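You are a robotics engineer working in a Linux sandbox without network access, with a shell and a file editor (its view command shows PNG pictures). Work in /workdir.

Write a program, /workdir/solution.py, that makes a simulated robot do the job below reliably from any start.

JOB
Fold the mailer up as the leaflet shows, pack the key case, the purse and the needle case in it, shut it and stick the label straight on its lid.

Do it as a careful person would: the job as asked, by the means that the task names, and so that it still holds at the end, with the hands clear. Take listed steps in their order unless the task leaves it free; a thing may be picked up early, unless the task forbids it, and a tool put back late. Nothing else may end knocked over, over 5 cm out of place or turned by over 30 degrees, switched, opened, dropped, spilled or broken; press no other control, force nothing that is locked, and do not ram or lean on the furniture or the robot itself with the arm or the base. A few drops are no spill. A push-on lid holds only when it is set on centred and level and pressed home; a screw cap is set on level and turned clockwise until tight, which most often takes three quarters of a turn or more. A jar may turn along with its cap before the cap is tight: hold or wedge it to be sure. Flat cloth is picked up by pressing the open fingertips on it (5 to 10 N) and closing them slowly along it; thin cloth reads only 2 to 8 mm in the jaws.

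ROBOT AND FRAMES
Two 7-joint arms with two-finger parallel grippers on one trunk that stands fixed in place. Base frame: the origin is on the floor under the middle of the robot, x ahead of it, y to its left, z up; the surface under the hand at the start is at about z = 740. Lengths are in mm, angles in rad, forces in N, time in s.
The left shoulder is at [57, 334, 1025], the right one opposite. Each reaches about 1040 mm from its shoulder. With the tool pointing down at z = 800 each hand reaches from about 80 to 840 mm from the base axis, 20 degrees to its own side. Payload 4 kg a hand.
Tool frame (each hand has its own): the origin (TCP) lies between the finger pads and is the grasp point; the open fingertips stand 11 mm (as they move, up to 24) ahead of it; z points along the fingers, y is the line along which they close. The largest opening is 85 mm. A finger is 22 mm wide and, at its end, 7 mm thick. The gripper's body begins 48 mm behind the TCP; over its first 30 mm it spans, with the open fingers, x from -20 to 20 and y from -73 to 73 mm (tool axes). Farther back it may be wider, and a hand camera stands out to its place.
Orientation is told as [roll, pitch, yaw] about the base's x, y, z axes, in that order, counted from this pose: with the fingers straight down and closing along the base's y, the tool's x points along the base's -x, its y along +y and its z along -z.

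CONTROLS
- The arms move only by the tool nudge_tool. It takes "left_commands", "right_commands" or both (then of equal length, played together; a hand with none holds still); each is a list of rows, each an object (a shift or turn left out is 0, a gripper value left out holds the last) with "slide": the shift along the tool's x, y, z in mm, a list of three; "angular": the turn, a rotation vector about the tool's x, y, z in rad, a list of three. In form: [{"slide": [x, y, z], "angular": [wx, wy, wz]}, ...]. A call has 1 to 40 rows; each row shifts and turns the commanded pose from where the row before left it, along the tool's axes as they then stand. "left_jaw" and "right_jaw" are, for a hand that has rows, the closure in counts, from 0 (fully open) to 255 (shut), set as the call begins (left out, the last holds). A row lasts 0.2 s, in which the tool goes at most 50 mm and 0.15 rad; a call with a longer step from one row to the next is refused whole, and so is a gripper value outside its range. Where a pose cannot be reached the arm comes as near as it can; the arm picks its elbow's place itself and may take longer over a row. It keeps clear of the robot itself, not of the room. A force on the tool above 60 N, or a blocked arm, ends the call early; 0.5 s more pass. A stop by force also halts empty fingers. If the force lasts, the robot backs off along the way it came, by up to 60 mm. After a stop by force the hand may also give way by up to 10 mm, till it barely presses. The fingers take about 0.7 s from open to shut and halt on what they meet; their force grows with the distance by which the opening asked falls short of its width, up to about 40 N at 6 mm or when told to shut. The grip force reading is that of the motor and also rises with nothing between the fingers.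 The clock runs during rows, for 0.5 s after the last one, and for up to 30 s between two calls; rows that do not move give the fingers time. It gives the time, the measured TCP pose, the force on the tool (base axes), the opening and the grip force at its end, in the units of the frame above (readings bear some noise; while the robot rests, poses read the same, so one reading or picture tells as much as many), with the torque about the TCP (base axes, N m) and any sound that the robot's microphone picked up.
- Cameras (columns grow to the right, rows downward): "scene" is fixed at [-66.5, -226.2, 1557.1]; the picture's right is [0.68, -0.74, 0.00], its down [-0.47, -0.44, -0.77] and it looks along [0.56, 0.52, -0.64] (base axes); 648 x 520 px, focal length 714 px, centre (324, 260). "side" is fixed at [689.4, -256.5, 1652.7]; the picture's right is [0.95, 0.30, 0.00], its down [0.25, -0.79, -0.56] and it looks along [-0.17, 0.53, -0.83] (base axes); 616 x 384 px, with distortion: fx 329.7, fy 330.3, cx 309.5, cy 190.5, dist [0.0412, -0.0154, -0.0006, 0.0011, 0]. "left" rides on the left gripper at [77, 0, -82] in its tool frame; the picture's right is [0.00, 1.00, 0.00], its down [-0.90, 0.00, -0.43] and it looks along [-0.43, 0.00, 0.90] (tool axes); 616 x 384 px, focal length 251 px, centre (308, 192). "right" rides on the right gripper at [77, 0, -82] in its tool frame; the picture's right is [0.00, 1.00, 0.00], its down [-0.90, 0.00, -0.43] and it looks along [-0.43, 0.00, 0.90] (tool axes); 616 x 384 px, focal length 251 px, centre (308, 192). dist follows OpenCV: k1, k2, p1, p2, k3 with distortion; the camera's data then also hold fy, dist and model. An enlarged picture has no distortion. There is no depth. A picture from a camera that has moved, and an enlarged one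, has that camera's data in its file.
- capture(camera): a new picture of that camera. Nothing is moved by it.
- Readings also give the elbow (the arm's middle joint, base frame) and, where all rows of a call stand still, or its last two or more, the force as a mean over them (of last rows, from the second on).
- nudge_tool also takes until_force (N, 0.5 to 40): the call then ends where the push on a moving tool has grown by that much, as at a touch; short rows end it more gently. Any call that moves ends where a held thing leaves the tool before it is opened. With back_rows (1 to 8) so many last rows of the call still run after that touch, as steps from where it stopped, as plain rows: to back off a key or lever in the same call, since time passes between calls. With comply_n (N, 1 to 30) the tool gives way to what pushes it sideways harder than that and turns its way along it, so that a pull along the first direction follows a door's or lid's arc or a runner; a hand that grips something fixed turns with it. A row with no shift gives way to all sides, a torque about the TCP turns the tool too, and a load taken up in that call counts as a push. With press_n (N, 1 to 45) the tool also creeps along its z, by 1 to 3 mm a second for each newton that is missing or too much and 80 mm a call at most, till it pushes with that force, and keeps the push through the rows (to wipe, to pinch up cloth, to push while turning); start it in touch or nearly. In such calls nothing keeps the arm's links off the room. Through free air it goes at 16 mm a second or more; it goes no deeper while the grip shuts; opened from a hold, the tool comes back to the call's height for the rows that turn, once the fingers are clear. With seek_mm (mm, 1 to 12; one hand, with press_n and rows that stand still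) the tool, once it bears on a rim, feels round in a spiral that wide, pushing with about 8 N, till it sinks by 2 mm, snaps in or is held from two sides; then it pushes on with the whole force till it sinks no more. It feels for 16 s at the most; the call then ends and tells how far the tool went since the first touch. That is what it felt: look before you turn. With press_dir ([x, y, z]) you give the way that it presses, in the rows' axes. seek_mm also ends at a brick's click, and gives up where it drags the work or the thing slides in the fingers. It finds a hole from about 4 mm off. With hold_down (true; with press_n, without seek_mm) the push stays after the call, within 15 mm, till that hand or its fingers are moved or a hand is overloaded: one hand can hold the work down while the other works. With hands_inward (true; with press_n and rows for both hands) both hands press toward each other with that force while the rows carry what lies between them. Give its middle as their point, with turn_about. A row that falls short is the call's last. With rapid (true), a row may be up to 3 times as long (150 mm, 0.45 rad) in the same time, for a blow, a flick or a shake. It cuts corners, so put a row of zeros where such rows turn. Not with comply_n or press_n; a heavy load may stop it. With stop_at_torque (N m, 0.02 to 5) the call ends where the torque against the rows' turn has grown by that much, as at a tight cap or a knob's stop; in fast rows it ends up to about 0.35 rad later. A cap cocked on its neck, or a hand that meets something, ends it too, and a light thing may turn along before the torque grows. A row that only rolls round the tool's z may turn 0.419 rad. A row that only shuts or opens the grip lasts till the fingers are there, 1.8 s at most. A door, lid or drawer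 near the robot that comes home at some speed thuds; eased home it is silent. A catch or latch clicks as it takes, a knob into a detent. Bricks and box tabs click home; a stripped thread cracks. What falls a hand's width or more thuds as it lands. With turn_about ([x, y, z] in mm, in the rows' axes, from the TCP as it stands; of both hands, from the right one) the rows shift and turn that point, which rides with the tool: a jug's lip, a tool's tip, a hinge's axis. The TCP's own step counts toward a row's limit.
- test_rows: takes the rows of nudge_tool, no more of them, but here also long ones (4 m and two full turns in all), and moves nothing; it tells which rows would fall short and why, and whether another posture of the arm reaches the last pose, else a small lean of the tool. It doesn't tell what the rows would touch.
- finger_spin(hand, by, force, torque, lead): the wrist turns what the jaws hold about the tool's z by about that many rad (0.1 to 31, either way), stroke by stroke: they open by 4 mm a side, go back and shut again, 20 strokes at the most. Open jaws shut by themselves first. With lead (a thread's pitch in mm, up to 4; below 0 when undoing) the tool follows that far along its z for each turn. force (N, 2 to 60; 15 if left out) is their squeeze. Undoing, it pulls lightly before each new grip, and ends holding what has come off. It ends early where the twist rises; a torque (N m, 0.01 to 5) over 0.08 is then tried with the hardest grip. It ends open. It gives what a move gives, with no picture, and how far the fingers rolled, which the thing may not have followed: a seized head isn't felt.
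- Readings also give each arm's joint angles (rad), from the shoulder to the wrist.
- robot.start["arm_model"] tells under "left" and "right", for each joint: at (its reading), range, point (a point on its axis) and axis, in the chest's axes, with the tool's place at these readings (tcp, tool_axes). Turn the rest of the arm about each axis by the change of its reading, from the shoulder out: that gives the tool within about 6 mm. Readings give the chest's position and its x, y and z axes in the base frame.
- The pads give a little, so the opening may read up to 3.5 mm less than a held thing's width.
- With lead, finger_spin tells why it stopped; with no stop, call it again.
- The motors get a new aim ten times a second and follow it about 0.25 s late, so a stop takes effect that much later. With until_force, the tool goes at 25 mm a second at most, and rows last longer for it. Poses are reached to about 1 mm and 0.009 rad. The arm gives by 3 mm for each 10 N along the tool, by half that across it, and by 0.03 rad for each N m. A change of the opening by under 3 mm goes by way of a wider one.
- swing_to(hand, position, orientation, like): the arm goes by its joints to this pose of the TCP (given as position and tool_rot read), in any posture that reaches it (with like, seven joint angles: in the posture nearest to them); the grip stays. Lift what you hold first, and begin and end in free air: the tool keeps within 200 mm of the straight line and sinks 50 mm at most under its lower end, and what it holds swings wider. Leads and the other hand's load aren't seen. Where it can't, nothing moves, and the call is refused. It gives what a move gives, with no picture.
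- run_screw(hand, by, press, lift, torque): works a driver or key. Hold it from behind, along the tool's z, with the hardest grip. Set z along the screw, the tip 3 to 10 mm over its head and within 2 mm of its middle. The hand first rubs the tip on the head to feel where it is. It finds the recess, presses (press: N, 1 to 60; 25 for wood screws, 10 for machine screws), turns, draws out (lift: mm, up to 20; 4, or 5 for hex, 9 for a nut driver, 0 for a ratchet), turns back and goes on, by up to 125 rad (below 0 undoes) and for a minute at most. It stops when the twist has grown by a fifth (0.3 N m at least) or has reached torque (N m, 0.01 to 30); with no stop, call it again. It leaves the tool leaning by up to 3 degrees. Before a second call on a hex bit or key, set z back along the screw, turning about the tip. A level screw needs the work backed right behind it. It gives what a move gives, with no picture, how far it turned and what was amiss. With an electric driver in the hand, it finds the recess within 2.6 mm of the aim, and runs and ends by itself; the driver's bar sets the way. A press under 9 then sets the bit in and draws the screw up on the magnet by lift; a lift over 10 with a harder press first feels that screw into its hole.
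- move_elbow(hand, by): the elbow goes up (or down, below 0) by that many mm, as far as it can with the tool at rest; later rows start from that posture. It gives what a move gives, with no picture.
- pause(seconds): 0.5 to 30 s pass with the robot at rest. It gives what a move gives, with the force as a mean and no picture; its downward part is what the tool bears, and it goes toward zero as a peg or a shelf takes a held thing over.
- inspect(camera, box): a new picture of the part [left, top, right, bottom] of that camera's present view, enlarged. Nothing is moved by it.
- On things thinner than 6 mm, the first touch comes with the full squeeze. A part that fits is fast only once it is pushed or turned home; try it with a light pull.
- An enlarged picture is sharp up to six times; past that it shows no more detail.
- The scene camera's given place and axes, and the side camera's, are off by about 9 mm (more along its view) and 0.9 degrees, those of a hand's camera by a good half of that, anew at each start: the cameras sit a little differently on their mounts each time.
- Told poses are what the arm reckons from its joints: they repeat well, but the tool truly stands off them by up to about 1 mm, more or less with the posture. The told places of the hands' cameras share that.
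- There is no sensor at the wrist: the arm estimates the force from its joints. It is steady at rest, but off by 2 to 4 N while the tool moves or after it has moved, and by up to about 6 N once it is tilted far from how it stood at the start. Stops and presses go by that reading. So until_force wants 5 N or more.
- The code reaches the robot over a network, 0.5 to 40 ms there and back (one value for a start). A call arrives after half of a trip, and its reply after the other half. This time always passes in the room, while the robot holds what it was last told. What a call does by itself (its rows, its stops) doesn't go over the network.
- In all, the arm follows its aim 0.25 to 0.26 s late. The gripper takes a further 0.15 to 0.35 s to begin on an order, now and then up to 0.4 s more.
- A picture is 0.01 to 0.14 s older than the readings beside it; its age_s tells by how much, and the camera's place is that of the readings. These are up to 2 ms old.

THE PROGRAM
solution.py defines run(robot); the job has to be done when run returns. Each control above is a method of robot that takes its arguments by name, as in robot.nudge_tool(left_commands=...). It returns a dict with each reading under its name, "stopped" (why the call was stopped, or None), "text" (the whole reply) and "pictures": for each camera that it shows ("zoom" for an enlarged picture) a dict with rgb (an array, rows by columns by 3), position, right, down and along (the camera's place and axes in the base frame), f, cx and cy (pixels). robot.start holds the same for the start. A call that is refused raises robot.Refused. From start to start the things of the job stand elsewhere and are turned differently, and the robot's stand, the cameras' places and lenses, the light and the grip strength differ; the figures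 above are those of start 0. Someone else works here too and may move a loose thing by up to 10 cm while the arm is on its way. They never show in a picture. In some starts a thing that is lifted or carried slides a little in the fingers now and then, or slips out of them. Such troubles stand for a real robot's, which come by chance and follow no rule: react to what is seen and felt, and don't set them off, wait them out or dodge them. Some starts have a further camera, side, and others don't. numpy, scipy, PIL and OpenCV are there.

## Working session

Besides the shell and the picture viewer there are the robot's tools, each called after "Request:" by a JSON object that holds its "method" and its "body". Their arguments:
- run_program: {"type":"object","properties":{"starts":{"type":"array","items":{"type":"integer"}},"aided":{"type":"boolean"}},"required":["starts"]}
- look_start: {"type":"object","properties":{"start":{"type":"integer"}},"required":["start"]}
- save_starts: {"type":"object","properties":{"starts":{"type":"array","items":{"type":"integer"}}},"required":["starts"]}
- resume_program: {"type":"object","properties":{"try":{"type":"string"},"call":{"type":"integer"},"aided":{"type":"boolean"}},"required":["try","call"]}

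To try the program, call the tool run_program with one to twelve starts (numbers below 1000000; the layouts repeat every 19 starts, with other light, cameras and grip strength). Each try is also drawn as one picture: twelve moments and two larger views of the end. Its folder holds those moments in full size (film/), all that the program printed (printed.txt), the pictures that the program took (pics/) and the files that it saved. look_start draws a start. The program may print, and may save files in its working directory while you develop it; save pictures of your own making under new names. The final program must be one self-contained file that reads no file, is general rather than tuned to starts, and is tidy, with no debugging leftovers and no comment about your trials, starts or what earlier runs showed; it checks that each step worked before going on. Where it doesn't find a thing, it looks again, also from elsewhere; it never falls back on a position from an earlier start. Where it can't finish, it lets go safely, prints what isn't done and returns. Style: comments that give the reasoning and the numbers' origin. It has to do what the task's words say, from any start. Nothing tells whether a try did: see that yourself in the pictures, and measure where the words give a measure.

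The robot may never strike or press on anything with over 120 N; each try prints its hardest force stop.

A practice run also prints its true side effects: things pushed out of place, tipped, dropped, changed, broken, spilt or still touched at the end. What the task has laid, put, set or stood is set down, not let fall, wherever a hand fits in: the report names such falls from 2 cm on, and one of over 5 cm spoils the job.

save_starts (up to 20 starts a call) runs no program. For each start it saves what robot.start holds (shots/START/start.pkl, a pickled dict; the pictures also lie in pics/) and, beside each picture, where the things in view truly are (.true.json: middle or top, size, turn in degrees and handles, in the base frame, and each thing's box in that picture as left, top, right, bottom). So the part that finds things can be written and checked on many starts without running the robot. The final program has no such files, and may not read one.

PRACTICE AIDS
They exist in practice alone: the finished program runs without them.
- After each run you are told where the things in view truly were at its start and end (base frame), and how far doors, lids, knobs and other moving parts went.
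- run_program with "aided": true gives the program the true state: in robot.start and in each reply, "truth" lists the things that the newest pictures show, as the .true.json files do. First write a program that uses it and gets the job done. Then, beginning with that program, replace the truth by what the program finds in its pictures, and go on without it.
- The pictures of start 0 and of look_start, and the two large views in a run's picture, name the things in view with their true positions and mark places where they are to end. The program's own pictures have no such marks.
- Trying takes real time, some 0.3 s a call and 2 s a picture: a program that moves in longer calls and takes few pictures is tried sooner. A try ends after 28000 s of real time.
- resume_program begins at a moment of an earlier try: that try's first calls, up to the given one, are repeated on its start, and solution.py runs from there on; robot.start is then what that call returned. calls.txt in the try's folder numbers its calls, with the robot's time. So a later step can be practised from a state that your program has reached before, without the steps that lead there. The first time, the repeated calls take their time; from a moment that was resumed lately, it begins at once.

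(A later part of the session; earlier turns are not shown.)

```bash
cd /workdir; cat src/b_model.py src/c_vision.py
```

```text
# ---------------------------------------------------------------------------- the things

def rectangle(u0, u1, v0, v1):
    return [(u0, v0), (u1, v0), (u1, v1), (u0, v1)]


# Length, width and height of the things to pack, the longest first.
ITEMS = {'key case': (95, 48, 17), 'purse': (76, 52, 18), 'needle case': (70, 40, 16)}
# The label lies on top of its feeder and juts out by 23 mm. Outlines are from the label's middle.
LABEL, LABEL_HEIGHT = rectangle(-46, 46, -46, 46), 75.0
FEEDER, FEEDER_ROOM = rectangle(-60, 60, -23, 96), rectangle(-80, 80, -60, 116)


def item_outline(name, margin=0):
    u, v = vec(*ITEMS[name][:2]) / 2 + margin
    return rectangle(-u, u, -v, v)


def both_sides(points):
    return points + [(-u, v) for u, v in points[::-1]]


# The blank, measured flat: u to the right and v toward the lid, from the middle of the bottom.
# Each panel: the panel it hangs on, a point of its crease, the way it points, its outline.
PANELS = {
    'bottom': (None, None, None, both_sides([(98.2, -61.4), (98.2, 61.4)])),
    'front': ('bottom', (0, -61.4), (0, -1), both_sides(
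        [(0.1, -119.5), (7.8, -122.7), (11, -130.5), (95, -130.5), (95, -61.4)])),
    'back': ('bottom', (0, 61.4), (0, 1), both_sides([(95, 61.4), (95, 130.2)])),
    'lid': ('back', (0, 130.2), (0, 1), both_sides([(87, 130.2), (87, 249.6)])),
    'flap': ('lid', (0, 249.6), (0, 1), both_sides(
        [(82.5, 249.6), (82.5, 289), (79.5, 300), (71.5, 308.5), (60, 311.5)])),
}
EAR = [(95, 65), (148.5, 65), (152.5, 69), (152.5, 113.5), (127.5, 127), (95, 128.3)]
SIDE_PANELS = {
    'outer': ('bottom', 98.2, [(98.2, -63.5), (167.3, -63.5), (167.3, 63.5), (98.2, 63.5)]),
    'top': ('outer', 167.3, [(167.3, -59.5), (174.1, -59.5), (174.1, 59.5), (167.3, 59.5)]),
    'inner': ('top', 174.1, [(174.1, -59.5), (242, -56.5), (242, -44), (245, -44), (245, -22), (242, -22),
                             (242, 22), (245, 22), (245, 44), (242, 44), (242, 56.5), (174.1, 59.5)]),
    'front ear': ('front', 95, [(u, -v) for u, v in EAR[::-1]]),
    'back ear': ('back', 95, EAR),
    'wing': ('lid', 87, [(87, 132), (103, 136), (125, 151), (140, 167), (149, 184), (149, 224), (87, 246)]),
}
OTHER = {'left': 'right', 'right': 'left'}
END = {'front': -1, 'back': 1}
PANELS.update({
    f'{side} {name}': (parent if parent in PANELS else f'{side} {parent}', (s * crease, 0), (s, 0),
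                       [(s * u, v) for u, v in outline][::s])
    for side, s in SIDE.items() for name, (parent, crease, outline) in SIDE_PANELS.items()})
BLANK = [panel[3] for panel in PANELS.values()]


def panel_frames(angles):
    """For each panel, the turn and shift that take its flat outline to its folded place."""
    frames = {'bottom': (np.eye(3), vec(0, 0, CARD / 2))}
    for name, (parent, point, way, _) in PANELS.items():
        if parent:
            fold = turn(np.radians(angles.get(name, 0.0)) * vec(way[1], -way[0], 0))
            axes, shift = frames[parent]
            point = vec(*point, 0)
            frames[name] = axes @ fold, shift + axes @ (point - fold @ point)
    return frames


def along_outline(outline, spacing):
    """Points along an anticlockwise outline, and the outward direction at each."""
    corners = np.array([(u, v, 0) for u, v in outline], float)
    points, outward = [], []
    for a, b in zip(corners, np.roll(corners, -1, 0)):
        count = int(round(np.linalg.norm(b - a) / spacing))
        points += [a + (b - a) * (i + 0.5) / count for i in range(count)]
        outward += [np.cross(unit(b - a), [0, 0, 1])] * count
    return np.array(points), np.array(outward)


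def flat_map():
    """The number of the panel at each mm of the flat blank, -1 beside it; the middle is at 320, 320."""
    numbers = np.full((640, 640), -1, np.int16)
    for k, outline in enumerate(BLANK):
        cv2.fillPoly(numbers, [np.int32((np.array(outline) + 320) * 16)], k, shift=4)
    return numbers


FLAT_MAP = flat_map()
RIMS = [along_outline(outline, 6) for outline in BLANK]
RIM_PANEL = np.concatenate([np.full(len(points), k) for k, (points, _) in enumerate(RIMS)])
RIM_POINTS, RIM_OUTWARD = (np.vstack(part) for part in zip(*RIMS))


class Place:
    """A level frame: a point and a turn about the upright, in degrees."""

    def __init__(self, x, y, yaw, z=TABLE):
        self.centre, self.yaw = vec(x, y, z), float(yaw)

    def way(self, direction):
        return np.asarray(direction, float) @ turn_z(self.yaw).T

    def point(self, points):
        return self.centre + self.way(points)

    def local(self, points):
        return (points - self.centre) @ turn_z(self.yaw)

    def out(self, pose):
        """A pose in this frame, given in the robot's."""
        pose = np.asarray(pose, float)
        return np.r_[self.point(pose[:3]), self.way([*pose[3:5], 0])[:2], pose[5] + self.yaw]

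    def into(self, pose):
        return np.r_[self.local(pose[:3]), (vec(*pose[3:5], 0) @ turn_z(self.yaw))[:2], pose[5] - self.yaw]


class Mailer(Place):
    """Where the mailer is believed to lie and how far each crease is folded, in degrees."""

    def __init__(self, x, y, yaw):
        super().__init__(x, y, yaw)
        self.angles = {name: 0.0 for name in PANELS if name != 'bottom'}

    def changed(self, x=0, y=0, yaw=0, **angles):
        other = Mailer(self.centre[0] + x, self.centre[1] + y, self.yaw + yaw)
        other.angles = {**self.angles, **angles}
        return other

    def frames(self):
        axes, shifts = (np.array(part) for part in zip(*panel_frames(self.angles).values()))
        return turn_z(self.yaw) @ axes, self.point(shifts)

    def rim(self):
        """Points along the panels' edges and creases, in the robot's frame."""
        axes, shifts = self.frames()
        return np.einsum('nij,nj->ni', axes[RIM_PANEL], RIM_POINTS) + shifts[RIM_PANEL]

    def first_met(self, eye, points):
        """The number of the first panel on the sight line through each point, -1 for none."""
        nearest, met = np.full(len(points), np.inf), np.full(len(points), -1)
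        for k, (axes, shift) in enumerate(zip(*self.frames())):
            start, rays = (eye - shift) @ axes, (points - eye) @ axes
            reach = -start[2] / np.where(rays[:, 2] == 0, 1e-9, rays[:, 2])
            u, v = np.clip(start[:2] + reach[:, None] * rays[:, :2] + 320.5, 0, 639).astype(int).T
            hit = (reach > 0) & (reach < nearest) & (FLAT_MAP[v, u] == k)
            nearest[hit], met[hit] = reach[hit], k
        return met

    def seen_edges(self, eye):
        """The rim points that show as edges from `eye`.

        Gives their numbers, the shift from the middle of the board to its outline, the
        direction across each edge, and whether more card lies behind it.
        """
        axes, points = self.frames()[0], self.rim()
        normal, outward = axes[RIM_PANEL, :, 2], np.einsum('nij,nj->ni', axes[RIM_PANEL], RIM_OUTWARD)
        across = np.cross(points - eye, np.cross(normal, outward))
        size = np.linalg.norm(across, axis=1)
        across *= (np.where(dot(across, outward) < 0, -1, 1) / size)[:, None]
        distance = np.linalg.norm(points - eye, axis=1)
        behind = self.first_met(eye, points + across * (2.5 + 0.01 * distance)[:, None])
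        alike = (behind >= 0) & (np.abs(dot(axes[behind, :, 2], normal)) > cosd(20))
        shown = (self.first_met(eye, points - 2 * outward) == RIM_PANEL) & ~alike & (size > 0.4 * distance)
        shift = normal * (np.sign(dot(normal, across)) * CARD / 2)[:, None]
        return np.flatnonzero(shown), shift[shown], across[shown], behind[shown] >= 0


# ---------------------------------------------------------------------------- seeing

# A hand's camera in tool axes: its place, and its right, down and viewing directions as columns.
CAMERA_AT, CAMERA_AXES = vec(77, 0, -82), np.array([[0, -0.903, -0.43], [1, 0, 0], [0, -0.43, 0.903]])
CELL = 4.0            # maps of the table have cells of this size; rows go with y, columns with x
GRID = np.stack(np.meshgrid(np.arange(120, 1080, CELL), np.arange(-480, 960, CELL)), -1)


def ramp(value, low, high):
    return np.clip((value - low) / (high - low), 0, 1)


def disc(radius):
    return cv2.getStructuringElement(cv2.MORPH_ELLIPSE, (2 * radius + 1,) * 2)


class Camera:
    """What has been learnt about a hand camera: how it sits on its mount, and the table's colour in it."""

    def __init__(self):
        self.mount = np.zeros(6)      # shift in mm and turn in degrees, in its own axes
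        self.table = None


class View:
    """A picture. Colours are logarithms less the table's, which cancels the cast and most shading."""

    def __init__(self, picture, camera, opening):
        self.camera, self.f, self.middle = camera, picture['f'], vec(picture['cx'], picture['cy']) - 0.5
        self.told = vec(*picture['position']), np.array([picture[k] for k in ('right', 'down', 'along')], float).T
        red, green, blue = np.moveaxis(np.log(picture['rgb'].astype(np.float32) + 8), -1, 0)
        # A bright camera clips the card's red; on card, red lies as far above green as green above blue.
        red = np.where(picture['rgb'][..., 0] > 248, np.maximum(red, 2 * green - blue), red)
        colours = np.dstack([np.minimum(np.minimum(red, green), blue), red - blue, green - (red + blue) / 2])
        colours = cv2.GaussianBlur(colours, (0, 0), 0.7)
        self.shown = self.beside_fingers(colours.shape[:2], opening)
        if camera.table is None:
            # Table and card fill most of the work area, and the table is the cooler of the two.
            area = (np.abs(GRID - (600, 300)) < (200, 330)).all(-1) & (self.from_above(self.shown, 0) > 0.99)
            sample = self.from_above(colours, 0)[area]
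            camera.table = np.median(sample[sample[:, 1] < np.percentile(sample[:, 1], 45)], 0)
        self.colours = colours - camera.table
        self.light, self.warm, self.green = np.moveaxis(self.colours, -1, 0)

    def beside_fingers(self, shape, opening):
        """1 where the camera's own fingers and their links are not in the picture."""
        shown, y, z = np.ones(shape, np.uint8), opening / 2, TIP - shortening(opening)
        for s in (-1, 1):
            for half, outline in ((11, [(y, z), (y + 13, z), (y + 13, z - 45), (y, z - 45)]),
                                  (15, [(y, z - 38), (y + 30, z - 42), (66, -62), (66, -80), (0, -80), (0, -52)])):
                corners = np.array([(x, s * a, b) for x in (-half, half) for a, b in outline])
                local = (corners - CAMERA_AT) @ CAMERA_AXES
                pixels = self.pixels(self.told[0] + local @ self.told[1].T)
                cv2.fillConvexPoly(shown, cv2.convexHull(np.int32(pixels)), 0)
        return np.float32(cv2.erode(shown, disc(6 if self.camera.mount.any() else 16)))

    def eye(self):
        return self.told[0] + self.told[1] @ self.camera.mount[:3]

    def pixels(self, points):
        local = (points - self.eye()) @ (self.told[1] @ turn(np.radians(self.camera.mount[3:])))
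        return self.middle + self.f * local[..., :2] / np.maximum(local[..., 2:], 1e-3)

    def sample(self, image, pixels):
        return cv2.remap(np.float32(image), np.float32(np.clip(pixels, -1e4, 1e4)), None, cv2.INTER_LINEAR)

    def from_above(self, image, height, grid=GRID):
        """The image laid out on a level plane so high over the table."""
        return self.sample(image, self.pixels(np.dstack([grid, np.full(grid.shape[:2], TABLE + height)])))

    def across(self, points, across, reach):
        """Colours on short lines across edges, a pixel apart, with the lines' directions in the picture."""
        at = self.pixels(points)
        normal = self.pixels(points + across) - at
        normal /= np.linalg.norm(normal, axis=1, keepdims=True) + 1e-9
        lines = at[:, None] + np.arange(-reach, reach + 1)[:, None] * normal[:, None]
        return self.sample(self.colours, lines), self.sample(self.shown, lines) > 0.99, normal


def is_card(colours):
    # Card is 0.55 warmer than the table; red leather is as warm, but lacks 0.3 of green.
    return ramp(colours[..., 1], 0.18, 0.38) * ramp(colours[..., 2], -0.2, -0.1)


def is_item(name, colours):
    """1 on the red key case, the green purse or the blue needle case: half way from the table's colour to its."""
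    warm, green = colours[..., 1], colours[..., 2]
    return {'key case': np.minimum(ramp(-green, 0.06, 0.18), ramp(warm, 0.2, 0.4)),
            'purse': ramp(green, 0.1, 0.22),
            'needle case': ramp(-warm, 0.16, 0.32)}[name]


def mosaic(views, measure, height, grid=GRID):
    """A measure as a map, and where any view shows it. Steep views count most: they see no side walls."""
    total = count = 0.0
    for view in views:
        eye = view.eye()
        weight = np.cos(np.arctan2(np.linalg.norm(grid - eye[:2], axis=-1), eye[2] - TABLE - height)) ** 8
        total = total + weight * view.from_above(measure(view.colours) * view.shown, height, grid)
        count = count + weight * view.from_above(view.shown, height, grid)
    return total / np.maximum(count, 1e-9), count > 0


def stamp(outlines, yaw, radius, cell=CELL):
    """Outlines, turned by yaw, filled on a square whose middle is their origin."""
    half = int(radius / cell)
    image = np.zeros((2 * half + 1,) * 2, np.uint8)
    for outline in outlines:
        cv2.fillPoly(image, [np.int32((np.array(outline) @ turn_z(yaw)[:2, :2].T / cell + half) * 16)], 1, shift=4)
    return image


def best_match(image, pattern, yaws, height=0.0, grid=GRID):
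    """The place where pattern(yaw) fits the map best, and how well."""
    best = -np.inf, None
    for yaw in yaws:
        scores = cv2.filter2D(np.float32(image), -1, np.float32(pattern(yaw)), borderType=cv2.BORDER_CONSTANT)
        row, column = np.unravel_index(scores.argmax(), scores.shape)
        if scores[row, column] > best[0]:
            best = scores[row, column], Place(*grid[row, column], yaw, TABLE + height)
    return best


def against_ring(inside, width):
    """A pattern that gives the mean inside a shape less the mean on a ring round it."""
    ring = cv2.dilate(inside, disc(width)) - inside
    return inside / inside.sum() - ring / ring.sum()


def strongest(response):
    """For each line, the offset of its strongest response, to a part of a pixel, and that response."""
    reach = response.shape[1] // 2
    rows = np.arange(len(response))
    best = 1 + (response - 0.15 * (np.arange(-reach, reach + 1) / reach) ** 2)[:, 1:-1].argmax(1)
    before, peak, after = (response[rows, best + k] for k in (-1, 0, 1))
    part = np.clip((after - before) / np.maximum(2 * (2 * peak - before - after), 1e-3), -0.5, 0.5)
    return best - reach + part, peak


def settle(numbers, spread, apply, project, match, reaches):
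    """Adjusts a model's numbers till its edges lie on those in the pictures (robust least squares).

    apply(numbers) sets the model, project() gives its points' pixels, and match(reach) gives for the
    points in sight their numbers, their edges' normals, how far off the real edges lie, and weights.
    """
    first, spread = np.array(numbers, float), np.asarray(spread, float)
    numbers = first.copy()
    for reach in reaches:
        apply(numbers)
        index, normal, miss, weight = match(reach)
        base, slopes = project()[index], []
        for step in 0.01 * np.eye(len(numbers)):
            apply(numbers + step)
            slopes.append(dot(project()[index] - base, normal) / 0.01)
        slopes, change = np.array(slopes), np.zeros(len(numbers))
        for scale in np.geomspace(reach / 2, 0.7, 6):
            weighted = slopes * weight / (1 + ((change @ slopes - miss) / scale) ** 2) ** 2
            change = np.linalg.solve(weighted @ slopes.T + np.diag(spread ** -2.0),
                                     weighted @ miss + (first - numbers) / spread ** 2)
        numbers += change
    apply(numbers)


def card_edges(mailer, view, reach):
    """How well an edge of card shows at each offset across each of the mailer's edges in sight."""
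    index, shift, across, on_card = mailer.seen_edges(view.eye())
    colours, shown, normal = view.across(mailer.rim()[index] + shift, across, reach + 2)
    inside, outside = (colours[:, :-4] + colours[:, 1:-3]) / 2, (colours[:, 3:-1] + colours[:, 4:]) / 2
    shown = shown[:, :-4] & shown[:, 4:]
    light, warm, _ = np.moveaxis(inside - outside, -1, 0)
    step = np.maximum(warm / 0.45, np.where(on_card[:, None], np.abs(light) / 0.35 * is_card(outside), light / 0.9))
    return index, normal, np.tanh(np.maximum(step, 0)) * is_card(colours[:, :-4]) * shown, colours, shown, on_card


def fit_mailer(mailer, views, loose, cameras=(), reaches=(8, 5, 3, 2)):
    """Fits the mailer to the pictures. `loose` is {'place' or a crease: how far off it may be}."""
    creases = [name for name in loose if name != 'place']

    def apply(numbers):
        mailer.centre[:2], mailer.yaw = numbers[:2], numbers[2]
        mailer.angles.update(zip(creases, numbers[3:]))
        for camera, mount in zip(cameras, numbers[3 + len(creases):].reshape(-1, 6)):
            camera.mount = mount.copy()

    def match(reach):
        parts = []
        for k, view in enumerate(views):
            index, normal, response, _, _, on_card = card_edges(mailer, view, reach + 1)
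            miss, strength = strongest(response)
            parts.append((index + k * len(RIM_PANEL), normal, miss, ramp(strength, 0.25, 0.6) * np.where(on_card, 0.3, 1)))
        return [np.concatenate(part) for part in zip(*parts)]

    place = loose.get('place', 0.01)
    # The mounts are told to be off by about 5 mm and half a degree.
    settle(np.r_[mailer.centre[:2], mailer.yaw, [mailer.angles[name] for name in creases],
                 np.ravel([camera.mount for camera in cameras])],
           [place, place, place / 2] + [loose[name] for name in creases] + [3, 3, 6, 0.4, 0.4, 0.4] * len(cameras),
           apply, lambda: np.vstack([view.pixels(mailer.rim()) for view in views]), match, reaches)


def agreement(mailer, view, reach=2):
    """Each edge that shows where the model has it counts for it; a missing one, or table instead of card, against."""
    index, _, response, colours, shown, on_card = card_edges(mailer, view, reach)
    inside = colours[:, 0]
    missing = is_card(inside) * np.where(on_card, 0.3, 0.5)
    table = (1 - ramp(inside[:, 1], 0.1, 0.25)) * ramp(inside[:, 0], -1.2, -0.8)
    return np.sum((response.max(1) - missing - table) * shown.all(1))


def fit_best(mailer, views, starts, loose):
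    """Fits the mailer from the first of the `starts`, mailers like it, and from the three others that agree best."""
    scores = np.array([np.inf] + [sum(agreement(start, view, 4) for view in views) for start in starts[1:]])
    rims, found = np.array([start.rim()[::10] for start in starts]), []
    for _ in range(4):
        k = scores.argmax()
        scores[np.linalg.norm(rims - rims[k], axis=2).max(1) < 8] = -np.inf      # these would end in the same fit
        fit = starts[k].changed()
        fit_mailer(fit, views, loose, reaches=(8, 5, 3, 2))
        found.append((sum(agreement(fit, view) for view in views), fit))
    vars(mailer).update(vars(max(found, key=lambda pair: pair[0])[1]))


def fit_crease(mailer, views, name, low, high, loose):
    """Finds how far a crease is folded, anywhere from low to high, while the `loose` parts give a little."""
    fit_best(mailer, views, [mailer] + [mailer.changed(**{name: angle}) for angle in np.arange(low, high + 1, 2.0)],
             {**loose, name: 4})
    return mailer.angles[name]


def fit_shifted(mailer, views, loose):
    """Finds the mailer where it may have slid by 21 mm and turned by 12 degrees."""
    steps = sorted(range(-3, 4), key=abs)
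    fit_best(mailer, views, [mailer.changed(7 * x, 7 * y, 4 * yaw) for x, y, yaw in itertools.product(steps, repeat=3)], loose)


def find_blank(views):
    """The flat blank, wherever it lies in the views, or None."""
    card, seen = mosaic(views, is_card, CARD)
    score, place = best_match((card - 0.5) * seen, lambda yaw: against_ring(stamp(BLANK, yaw, 350), 5),
                              range(-180, 180, 3))
    if score < 0.45:
        return None
    mailer = Mailer(*place.centre[:2], place.yaw)
    fit_mailer(mailer, views, {'place': 20})
    return mailer


def find_item(name, views, grid=GRID, level=0.0):
    """Where an item lies, so high over the table, or None: the patch of its colour that has its size."""
    cell = grid[0, 1, 0] - grid[0, 0, 0]
    colour, _ = mosaic(views, lambda colours: is_item(name, colours), level + ITEMS[name][2], grid)
    colour = cv2.morphologyEx(colour, cv2.MORPH_CLOSE, disc(int(6 / cell)))      # bridges stitching and zip
    pattern = lambda yaw: against_ring(stamp([item_outline(name)], yaw, 75, cell), int(np.ceil(9 / cell)))
    score, place = best_match(colour, pattern, range(-90, 90, 10), 0, grid)
    score, place = best_match(colour, pattern, place.yaw + np.arange(-8, 9, 2), 0, grid)
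    return place if score > 0.4 else None


def find_label(views, grid=GRID):
    """The label on its feeder, or None: a white square with the dark feeder behind and beside it."""
    cell = grid[0, 1, 0] - grid[0, 0, 0]
    # Both are colourless; wood and card, over 0.3 warmer than the table, count as neither.
    light, _ = mosaic(views, lambda colours: np.clip(colours[..., 0], -0.5, 0.4) * (1 - ramp(colours[..., 1], 0.2, 0.35)),
                      LABEL_HEIGHT, grid)
    light = cv2.morphologyEx(light, cv2.MORPH_CLOSE, disc(int(5 / cell)))      # wipes out the print

    def pattern(yaw):
        label = stamp([LABEL], yaw, 120, cell)
        whole = stamp([FEEDER, LABEL], yaw, 120, cell)
        feeder, ring = whole - label, cv2.dilate(whole, disc(int(12 / cell))) - whole
        return (against_ring(label, int(12 / cell)) + ring / ring.sum() - feeder / feeder.sum()) / 2
    # The label juts out toward the robot, or no hand could take it.
    _, place = best_match(light, pattern, range(-144, -35, 6), LABEL_HEIGHT, grid)
    return place if fit_label(place, [min(views, key=lambda view: np.linalg.norm(view.eye() - place.centre))]) > 0.4 else None


def fit_label(place, views, loose=10.0, slack=0.01, droop=0.0):
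    """Fits the label's outline to the pictures; gives the share of its edge that shows there.

    `loose` is how far off its place may be, `slack` its height; a held one hangs by about `droop` degrees.
    """
    rim, outward = along_outline(LABEL, 3)
    shape = np.zeros(2)      # its slope, and how much larger white paper looks than it is

    def apply(numbers):
        place.centre, place.yaw, shape[:] = numbers[:3].copy(), numbers[3], numbers[4:]

    def outline():
        return place.point((rim + shape[1] * outward) @ turn([np.radians(shape[0]), 0, 0]))

    def match(reach):
        parts = []
        for k, view in enumerate(views):
            colours, shown, normal = view.across(outline(), place.way(outward), reach + 2)
            # Paper is brighter than all round it. Undoing the logarithm keeps blur from shifting the edge.
            light = np.exp(colours[..., 0])
            step = (light[:, :-2] - light[:, 2:]) / light.max(1, keepdims=True) * shown[:, :-2] * shown[:, 2:]
            miss, strength = strongest(step * 2.5)
            parts.append((np.arange(len(rim)) + k * len(rim), normal, miss, ramp(strength, 0.1, 0.3)))
        return [np.concatenate(part) for part in zip(*parts)]

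    settle(np.r_[place.centre, place.yaw, droop, 0], [loose, loose, slack, loose, 0.01 + droop / 6, 1], apply,
           lambda: np.vstack([view.pixels(outline()) for view in views]), match, (10, 6, 3, 2))
    _, _, miss, weight = match(3)
    return np.mean(weight * (np.abs(miss) < 1.5))


def bare_table(view):
    """1 where the picture shows the bare table: large, smooth patches of its colour."""
    soft = cv2.GaussianBlur(view.colours, (0, 0), 1.0)
    slope = np.hypot(*np.gradient(soft, axis=(0, 1))).max(-1)
    even = (slope < 0.03) & (np.abs(soft[..., 1]) < 0.18) & (np.abs(soft[..., 2]) < 0.07) & (soft[..., 0] > -1)
    even &= soft[..., 0] + view.camera.table[0] < np.log(248 + 8)      # not white paper that dazzles the camera
    count, patches = cv2.connectedComponents(np.uint8(even & (view.shown > 0)), connectivity=4)
    size = np.bincount(patches.ravel(), minlength=count)
    light, warm = (np.bincount(patches.ravel(), part.ravel(), count) / np.maximum(size, 1)
                   for part in (view.light, view.warm))
    good = (size > 1500) & (np.abs(light) < 0.4) & (warm < 0.08)
    good[0] = False
    return cv2.dilate(cv2.morphologyEx(np.uint8(good[patches]), cv2.MORPH_CLOSE, disc(2)), disc(2))


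def obstacles(views, mailer, items, label):
    """The cells taken by things that stay where they are, and the x of the table's near edge.

    A cell is free if some camera saw the table, the blank or an item there.
    """
    votes = np.sum([view.from_above(bare_table(view), 0) for view in views], 0)
    # The floor may pass for the table in one view, but only at the edge do all of them begin to see it.
    share = votes[np.abs(GRID[:, 0, 1] - 300) < 450].mean(0)
    edge = GRID[0, np.argmax(share[4:] - share[:-4]), 0] + 4
    free = votes > 0.5
    loose = covered(mailer, BLANK)
    for name, item in items.items():
        loose |= covered(item, [item_outline(name, 15)])
    free |= cv2.dilate(np.uint8(loose), disc(3)) > 0
    free |= GRID[..., 0] < edge + 16      # the table's edging and the air before it
    blocked = cv2.morphologyEx(np.uint8(~free), cv2.MORPH_OPEN, disc(3)) > 0      # slivers are shadows
    return blocked & ~covered(label, [FEEDER_ROOM]), edge


def covered(place, outlines):
    """The cells of the map under outlines given in a place's frame."""
    cells = np.zeros(GRID.shape[:2], np.uint8)
    for outline in outlines:
        corners = place.point([(u, v, 0) for u, v in outline])[:, :2]
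        cv2.fillPoly(cells, [np.int32((corners - GRID[0, 0]) / CELL * 16)], 1, shift=4)
    return cells > 0


def grid_round(point, radius, cell):
    steps = np.arange(-radius, radius, cell)
    return np.stack(np.meshgrid(point[0] + steps, point[1] + steps), -1)
```

```bash
cd /workdir; cat src/d_poses.py src/e_plan.py
```

```text
# ---------------------------------------------------------------------------- poses, in the mailer's frame

def on_panel(angles, name, u, v, face=-1):
    """A point of a panel's outer face (or its middle, with face 0), and the way into the box from it."""
    axes, shift = panel_frames(angles)[name]
    return axes @ vec(u, v, face * CARD / 2) + shift, axes[:, 2]


def above(pose, z):
    """The pose, raised if need be so that no corner of the fingertips is below z."""
    return raised(pose, max(0.0, z - pose[2] - (TIP_CORNERS @ axes_of(pose).T)[:, 2].min()))


def backed(pose, distance):
    return pose - np.r_[distance * axes_of(pose)[:, 2], 0, 0, 0]


def leaning(sideways, forward, spin=90):
    axes = turn([0, np.radians(sideways), 0]) @ turn([np.radians(forward), 0, 0]) @ axes_of(vec(0, 0, 0, 0, 0, spin))
    return pose_from(np.zeros(3), axes, spin)[3:]


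def finger_at(point, opening, hold, toward):
    """The pose that has one open finger's tip at `point`: the one on the side `toward`."""
    axes = axes_of(np.r_[0, 0, 0, hold])
    side = np.sign(axes[:, 1] @ toward)
    return np.r_[point - axes @ vec(0, side * opening / 2, -shortening(opening)), hold]


# Inside corners of the blank: before and behind each side wall, and beside the flap.
# A fingertip in each of two opposite ones holds it as in a cage, without squeezing it.
CAGES = [{hand: (s * 152.5, -63.5), OTHER[hand]: (-s * u, v)}
         for u, v in ((152.5, 63.5), (82.5, 249.6)) for s in (1, -1) for hand in HANDS]


def in_corner(corner, spin, play, z):
    half = np.abs(turn_z(spin)[:2, :2]) @ TIP_CORNERS[3, :2]
    return np.r_[corner + np.sign(corner) * (half + play), z, 0, 0, spin]


def round_side_crease(s, radius, angle):
    return vec(s * (98.2 + radius * cosd(angle)), 0, CARD / 2 + radius * sind(angle))


def hook_path(s, steps):
    """The lower finger of a hand that leans out 45 degrees, as a hook under a side strip."""
    return [finger_at(round_side_crease(s, *step), 70, leaning(s * 45, 0), (s, 0, 0)) for step in steps]


def roll_pose(s, curl, opening):
    """The inner finger bears on the inner wall, curled so far past upright; the outer one backs the outer wall."""
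    lean = np.interp(curl, (45, 90, 120, 155), (50, 30, 15, 0))
    crease = vec(98.2 - 6.8 * sind(curl / 2), 70.6 + 6.8 * cosd(curl / 2)) + 1.5 * vec(cosd(curl), sind(curl))
    u = 100.2 - opening * cosd(lean)
    z = crease[1] + (crease[0] - u) * cosd(curl) / sind(curl) if curl < 160 else 0
    return finger_at(vec(s * u, 0, max(z, 33)), opening, leaning(s * lean, np.interp(lean, (30, 50), (20, 8))), (-s, 0, 0))


def lid_angles(back, tilt, **more):
    """The creases with the lid tilted so far from upright toward the front."""
    return {'back': back, 'lid': 90 - back + tilt, **more}


def wing_pose(side, back, tilt, fold):
    """Pinching a wing over its upper edge, 42 mm from its crease, with the camera inward."""
    s, name = SIDE[side], side + ' wing'
    axes, shift = panel_frames(lid_angles(back, tilt, **{name: fold}))[name]
    x, z = axes @ vec(-s, 0, 0), axes @ vec(0, -1, 0)
    tip = axes @ vec(s * (87 + 42), 130.2 + 84, 0) + shift
    return pose_from(tip - TIP * z, np.stack([x, np.cross(z, x), z], 1), 90)


SPAN = 62      # the opening with which one finger bears on the flap and the other on the lid


def tuck_pose(back, tilt, fold):
    reach = np.interp(tilt + fold, (125, 162, 178), (48, 43, 31))
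    point, _ = on_panel(lid_angles(back, tilt, flap=fold), 'flap', -15, 249.6 + reach)
    rise = (reach + CARD / 2 * np.tan(np.radians(fold / 2))) * sind(fold)
    lean = max(0.0, np.degrees(np.arcsin(rise / SPAN)) + tilt - 90)
    point = point + vec(0, np.interp(tilt + fold, (80, 100), (6.5, 0)), 0)
    return finger_at(point, SPAN, (0, -lean, 180), (0, -1, 0))


def lid_pose(back, tilt, reach, lean):
    """The rear finger on the lid, so far from its crease."""
    return finger_at(on_panel(lid_angles(back, tilt), 'lid', -15, 130.2 + reach)[0], SPAN, (0, -lean, 180), (0, 1, 0))


PITCH = 20.0      # the hand comes down to the label at this angle, to pass over what stands before the feeder


def label_pose(roll, askew):
    """In the label's frame: its left front corner pinched, and bent up by `roll` a third of the way in."""
    axes = turn_z(askew) @ turn([np.radians(-2), 0, 0]) @ np.array([[-1., 0, 0], [0, 0, 1], [0, 1, 0]]).T
    return swung(pose_from(vec(-32, -33, 0.8) - TIP * axes[:, 2], axes, 180), vec(0, -15.3, 0.5), (-roll, 0, 0))


def astride(point, spin, lean):
    """The pose for taking an item, with the hand leaning along it, away from the camera's side."""
    return vec(*point[:2], TABLE + 2, -lean * cosd(spin), -lean * sind(spin), spin)


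def grips(item, lean):
    """The two ways round for the left hand to take an item, the easier first."""
    x, y, _ = SHOULDER['left'] - item.centre
    base = np.degrees(np.arctan2(y, x)) % 360
    # The last joint can't turn the camera past the arm's own base; the wrist is most at ease half stretched.
    spins = base - 180 + wrap(item.yaw + vec(0, 180) - base + 180)
    return sorted((astride(item.centre, spin, lean) for spin in spins),
                  key=lambda pose: (abs(stretch('left', pose) - 487) + 100 * strain('left', pose, raised(pose, 100))
                                    + 8 * max(0, abs(pose[5] - base + 180) - 140)))


# ---------------------------------------------------------------------------- planning

def filling(*outlines):
    """Points 8 mm apart that fill the outlines."""
    cells = stamp(outlines, 0, 480, 8)
    v, u = (np.array(np.nonzero(cells)) - len(cells) // 2) * 8.0
    return np.c_[u, v, 0 * u]


# What the hands sweep round the mailer while they fold it, worked out from the poses below and the
# gripper's shape: LOW is under 30 mm (the items' height), MID under 85 (the feeder's), HIGH under 130.
FLAT = filling(*BLANK, rectangle(-215, 215, -90, 90))      # with the fingers that steer it
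LOW = filling(*BLANK, rectangle(-255, 255, -120, 118), rectangle(0, 328, -24, 24), rectangle(-22, 22, 0, 352))
MID = filling(rectangle(-320, 298, -200, 120), [(130, 120), (275, 120), (235, 192), (130, 192)],
              rectangle(0, 382, -24, 24), rectangle(-70, 82, 0, 358))
HIGH = filling(rectangle(-360, 402, -60, 100), rectangle(0, 322, -210, 212), rectangle(-22, 22, 0, 422))
# The same for the left wall, and for the folded box with a finger on its right wall.
LEFT_WALL = filling(rectangle(-328, 0, -24, 24), rectangle(-255, 0, -70, 70), rectangle(-170, 105, -130, 110))
BOX = filling(rectangle(-105, 115, -68, 68))


CAGE_TIPS = np.array([[in_corner(cage[hand], 0, 2, 0)[:3] for hand in HANDS] for cage in CAGES])
# The left hand's poses that come nearest to its reach: at the front wall, the flap and the back wall.
FAR_AND_NEAR = [(-25, -143, 0, 0, 0, 90), (0, 337, 53, 0, -5, 90), (30, 176, 40, 0, 26, 90)]


def distances(cells):
    """For each cell of the map, the mm to the nearest of the given ones; below 0 inside them."""
    cells = np.uint8(cells)
    return CELL * (cv2.distanceTransform(1 - cells, cv2.DIST_L2, 5) - cv2.distanceTransform(cells, cv2.DIST_L2, 5))


def gap(field, place, points):
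    """The least value of a map under points given in a place's frame."""
    cells = np.int32((place.point(points)[:, :2] - GRID[0, 0]) / CELL + 0.5)
    return field[np.clip(cells[:, 1], 0, len(field) - 1), np.clip(cells[:, 0], 0, field.shape[1] - 1)].min()


def crowding(field, place, points, margin=15):
    """A cost that is 0 with the margin kept, and 1 with 8 mm of it lost."""
    return excess(margin, gap(field, place, points), 8)


def item_fields(items):
    return {name: distances(covered(item, [item_outline(name)])) for name, item in items.items()}


class Room:
    """Chooses places and paths on the table that keep clear of what has to stay where it is."""

    def __init__(self, blocked, edge, label):
        self.edge, self.blocked = edge, blocked
        self.feeder = distances(covered(label, [FEEDER, LABEL]))
        self.others = distances(blocked)
        self.solid = np.minimum(self.feeder, self.others)

    def places(self, items):
        """Where to fold the mailer, where to pack it and where to shut it.

        The ranges are those in which the arms reach every pose. The heights of the other things
        are not known, so the higher a hand passes over one, the less that counts.
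        """
        fields = item_fields(items).values()
        nearest = np.clip(self.edge + 55, 435, 470)      # the bottom has to lie on the table

        def cost(place):
            x, y, _ = place.centre
            return (((x - 455) / 18) ** 2 + ((y - 275) / 45) ** 2 + ((place.yaw + 92) / 8) ** 2
                    + strain('left', *map(place.out, FAR_AND_NEAR))
                    + 2 * crowding(self.solid, place, LOW) + crowding(self.feeder, place, MID, 8)
                    + 0.1 * crowding(self.others, place, MID, 8) + 0.04 * crowding(self.others, place, HIGH, 8)
                    + 0.7 * sum(gap(field, place, LOW) < 20 for field in fields))
        folding = min((Place(x, y, yaw) for x in np.arange(nearest, max(466, nearest + 1), 6)
                       for y in range(225, 351, 6) for yaw in range(-106, -89, 4)), key=cost)
        wing = wing_pose('right', 84, -6, 96)
        packing = min((Place(x, y, yaw) for x in range(480, 521, 5) for y in range(200, 291, 5) for yaw in (-102, -98, -94, -90)),
                      key=lambda place: (np.sum((place.centre[:2] - (510, 235)) ** 2) / 30 ** 2 + ((place.yaw + 93) / 8) ** 2
                                         + strain('right', place.out(wing)) + crowding(self.solid, place, LEFT_WALL)
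                                         + crowding(self.others, place, HIGH[HIGH[:, 0] < 0])))
        # To lower the lid the hands lean toward the robot, which the elbows allow only 600 mm out.
        shutting = min((Place(600, y, packing.yaw) for y in range(200, 321, 5)),
                       key=lambda place: ((place.centre[1] - 235) / 40) ** 2 + crowding(self.solid, place, BOX, 25))
        return folding, packing, shutting

    def cage_costs(self, place):
        """For each cage, how badly it suits there: the fingers have to be on the table and within reach,
        and the hands more beside than behind each other, or the arms would meet."""
        tips = place.point(CAGE_TIPS)
        between = tips[:, 0] - tips[:, 1]
        stretches = np.linalg.norm(tips + vec(0, 0, WRIST + 50) - [SHOULDER[hand] for hand in HANDS], axis=-1)
        return ((stretch_cost(stretches) + excess(self.edge + 15, tips[..., 0], 8)).sum(1)
                + excess(0.6, between[:, 1] / np.linalg.norm(between, axis=1), 0.05))

    def drag_path(self, start, goal, items):
        """Places for the blank from start to goal: the cheapest chain of steps to either side of the straight way."""
        fields = item_fields(items).values()
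        angle = wrap(goal.yaw - start.yaw)
        count = 2 + int(max(abs(angle) / 5, np.linalg.norm(goal.centre - start.centre) / 20))
        asides = np.array([(x, y) for x in range(-96, 97, 16) for y in range(-96, 97, 16)])
        swerve = np.sum((asides[:, None] - asides) ** 2, -1) / 30 ** 2

        def cost(place):
            return (crowding(self.solid, place, FLAT[::3], 20) + excess(max(self.edge + 55, 340), place.centre[0], 8)
                    + 0.2 * sum(gap(field, place, FLAT[::3]) < 20 for field in fields))
        middle = len(asides) // 2
        totals, paths = np.where(asides.any(1), np.inf, 0), [[]] * len(asides)
        before = self.cage_costs(start)[None]
        for part in np.arange(1, count + 1) / count:
            centre = start.centre + part * (goal.centre - start.centre)
            places = [Place(*centre[:2] + aside, start.yaw + part * angle) for aside in asides]
            cages = np.array([self.cage_costs(place) for place in places])      # one has to serve for a whole step
            onward = totals + swerve + np.maximum(cages[:, None], before).min(-1)
            paths = [paths[k] + [place] for k, place in zip(onward.argmin(1), places)]
            totals, before = onward.min(1) + [cost(place) for place in places], cages
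        return paths[middle]

    def swept(self, sweeps):
        """The map of distances from sweeps, (place, points) each."""
        swept = np.zeros(self.blocked.shape, bool)
        for place, points in sweeps:
            cells = np.int32((place.point(points)[:, :2] - GRID[0, 0]) / CELL + 0.5)
            swept[tuple(np.clip(cells[:, ::-1], 0, np.array(swept.shape) - 1).T)] = True
        return distances(swept)

    def spot_for(self, name, items, swept):
        """A near place for an item that is clear of the sweeps and from which it is easy to take."""
        body = filling(item_outline(name))
        others = np.min([field for other, field in item_fields(items).items() if other != name], 0)
        # Beside it the open fingers need 25 mm, and the hand above them 70 from anything tall.
        return min((Place(x, y, 90) for x in np.arange(max(self.edge + 60, 380), 720, 15) for y in range(500, 780, 15)),
                   key=lambda spot: (np.sum((spot.centre - items[name].centre) ** 2) / 150 ** 2
                                     + crowding(swept, spot, body, 35) + crowding(others, spot, body, 40)
                                     + crowding(self.solid, spot, body, 70)
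                                     + strain('left', *(raised(astride(spot.centre, 90, lean), 60) for lean in (0, 25)))))

    def label_heading(self, label, mailer):
        """The angle to the label's side from which the right hand has the most room to take it."""
        box = distances(covered(mailer, [rectangle(-100, 100, -65, 65)]))
        fingers, arm = filling(rectangle(-25, 25, -150, 0)), filling(rectangle(-45, 45, -280, -150))

        def cost(askew):
            hand = Place(*label.point((-32, -33, 0))[:2], label.yaw + askew)
            # It comes most easily 15 degrees from the right, and at the lid its wrist must stay within reach.
            wrist = np.hypot(*(Place(*mailer.point((-12, -33, 0))[:2], mailer.yaw + askew).point((0, -290, 0))[:2]
                                 - SHOULDER['right'][:2]))
            return (((hand.yaw + 75) / 40) ** 2 + ((askew + mailer.yaw + 75) / 25) ** 2 + max(0, wrist - 675)
                    + crowding(np.minimum(box, self.others), hand, fingers) + 0.1 * crowding(self.others, hand, arm))
        return min(range(-20, 41, 5), key=cost)
```

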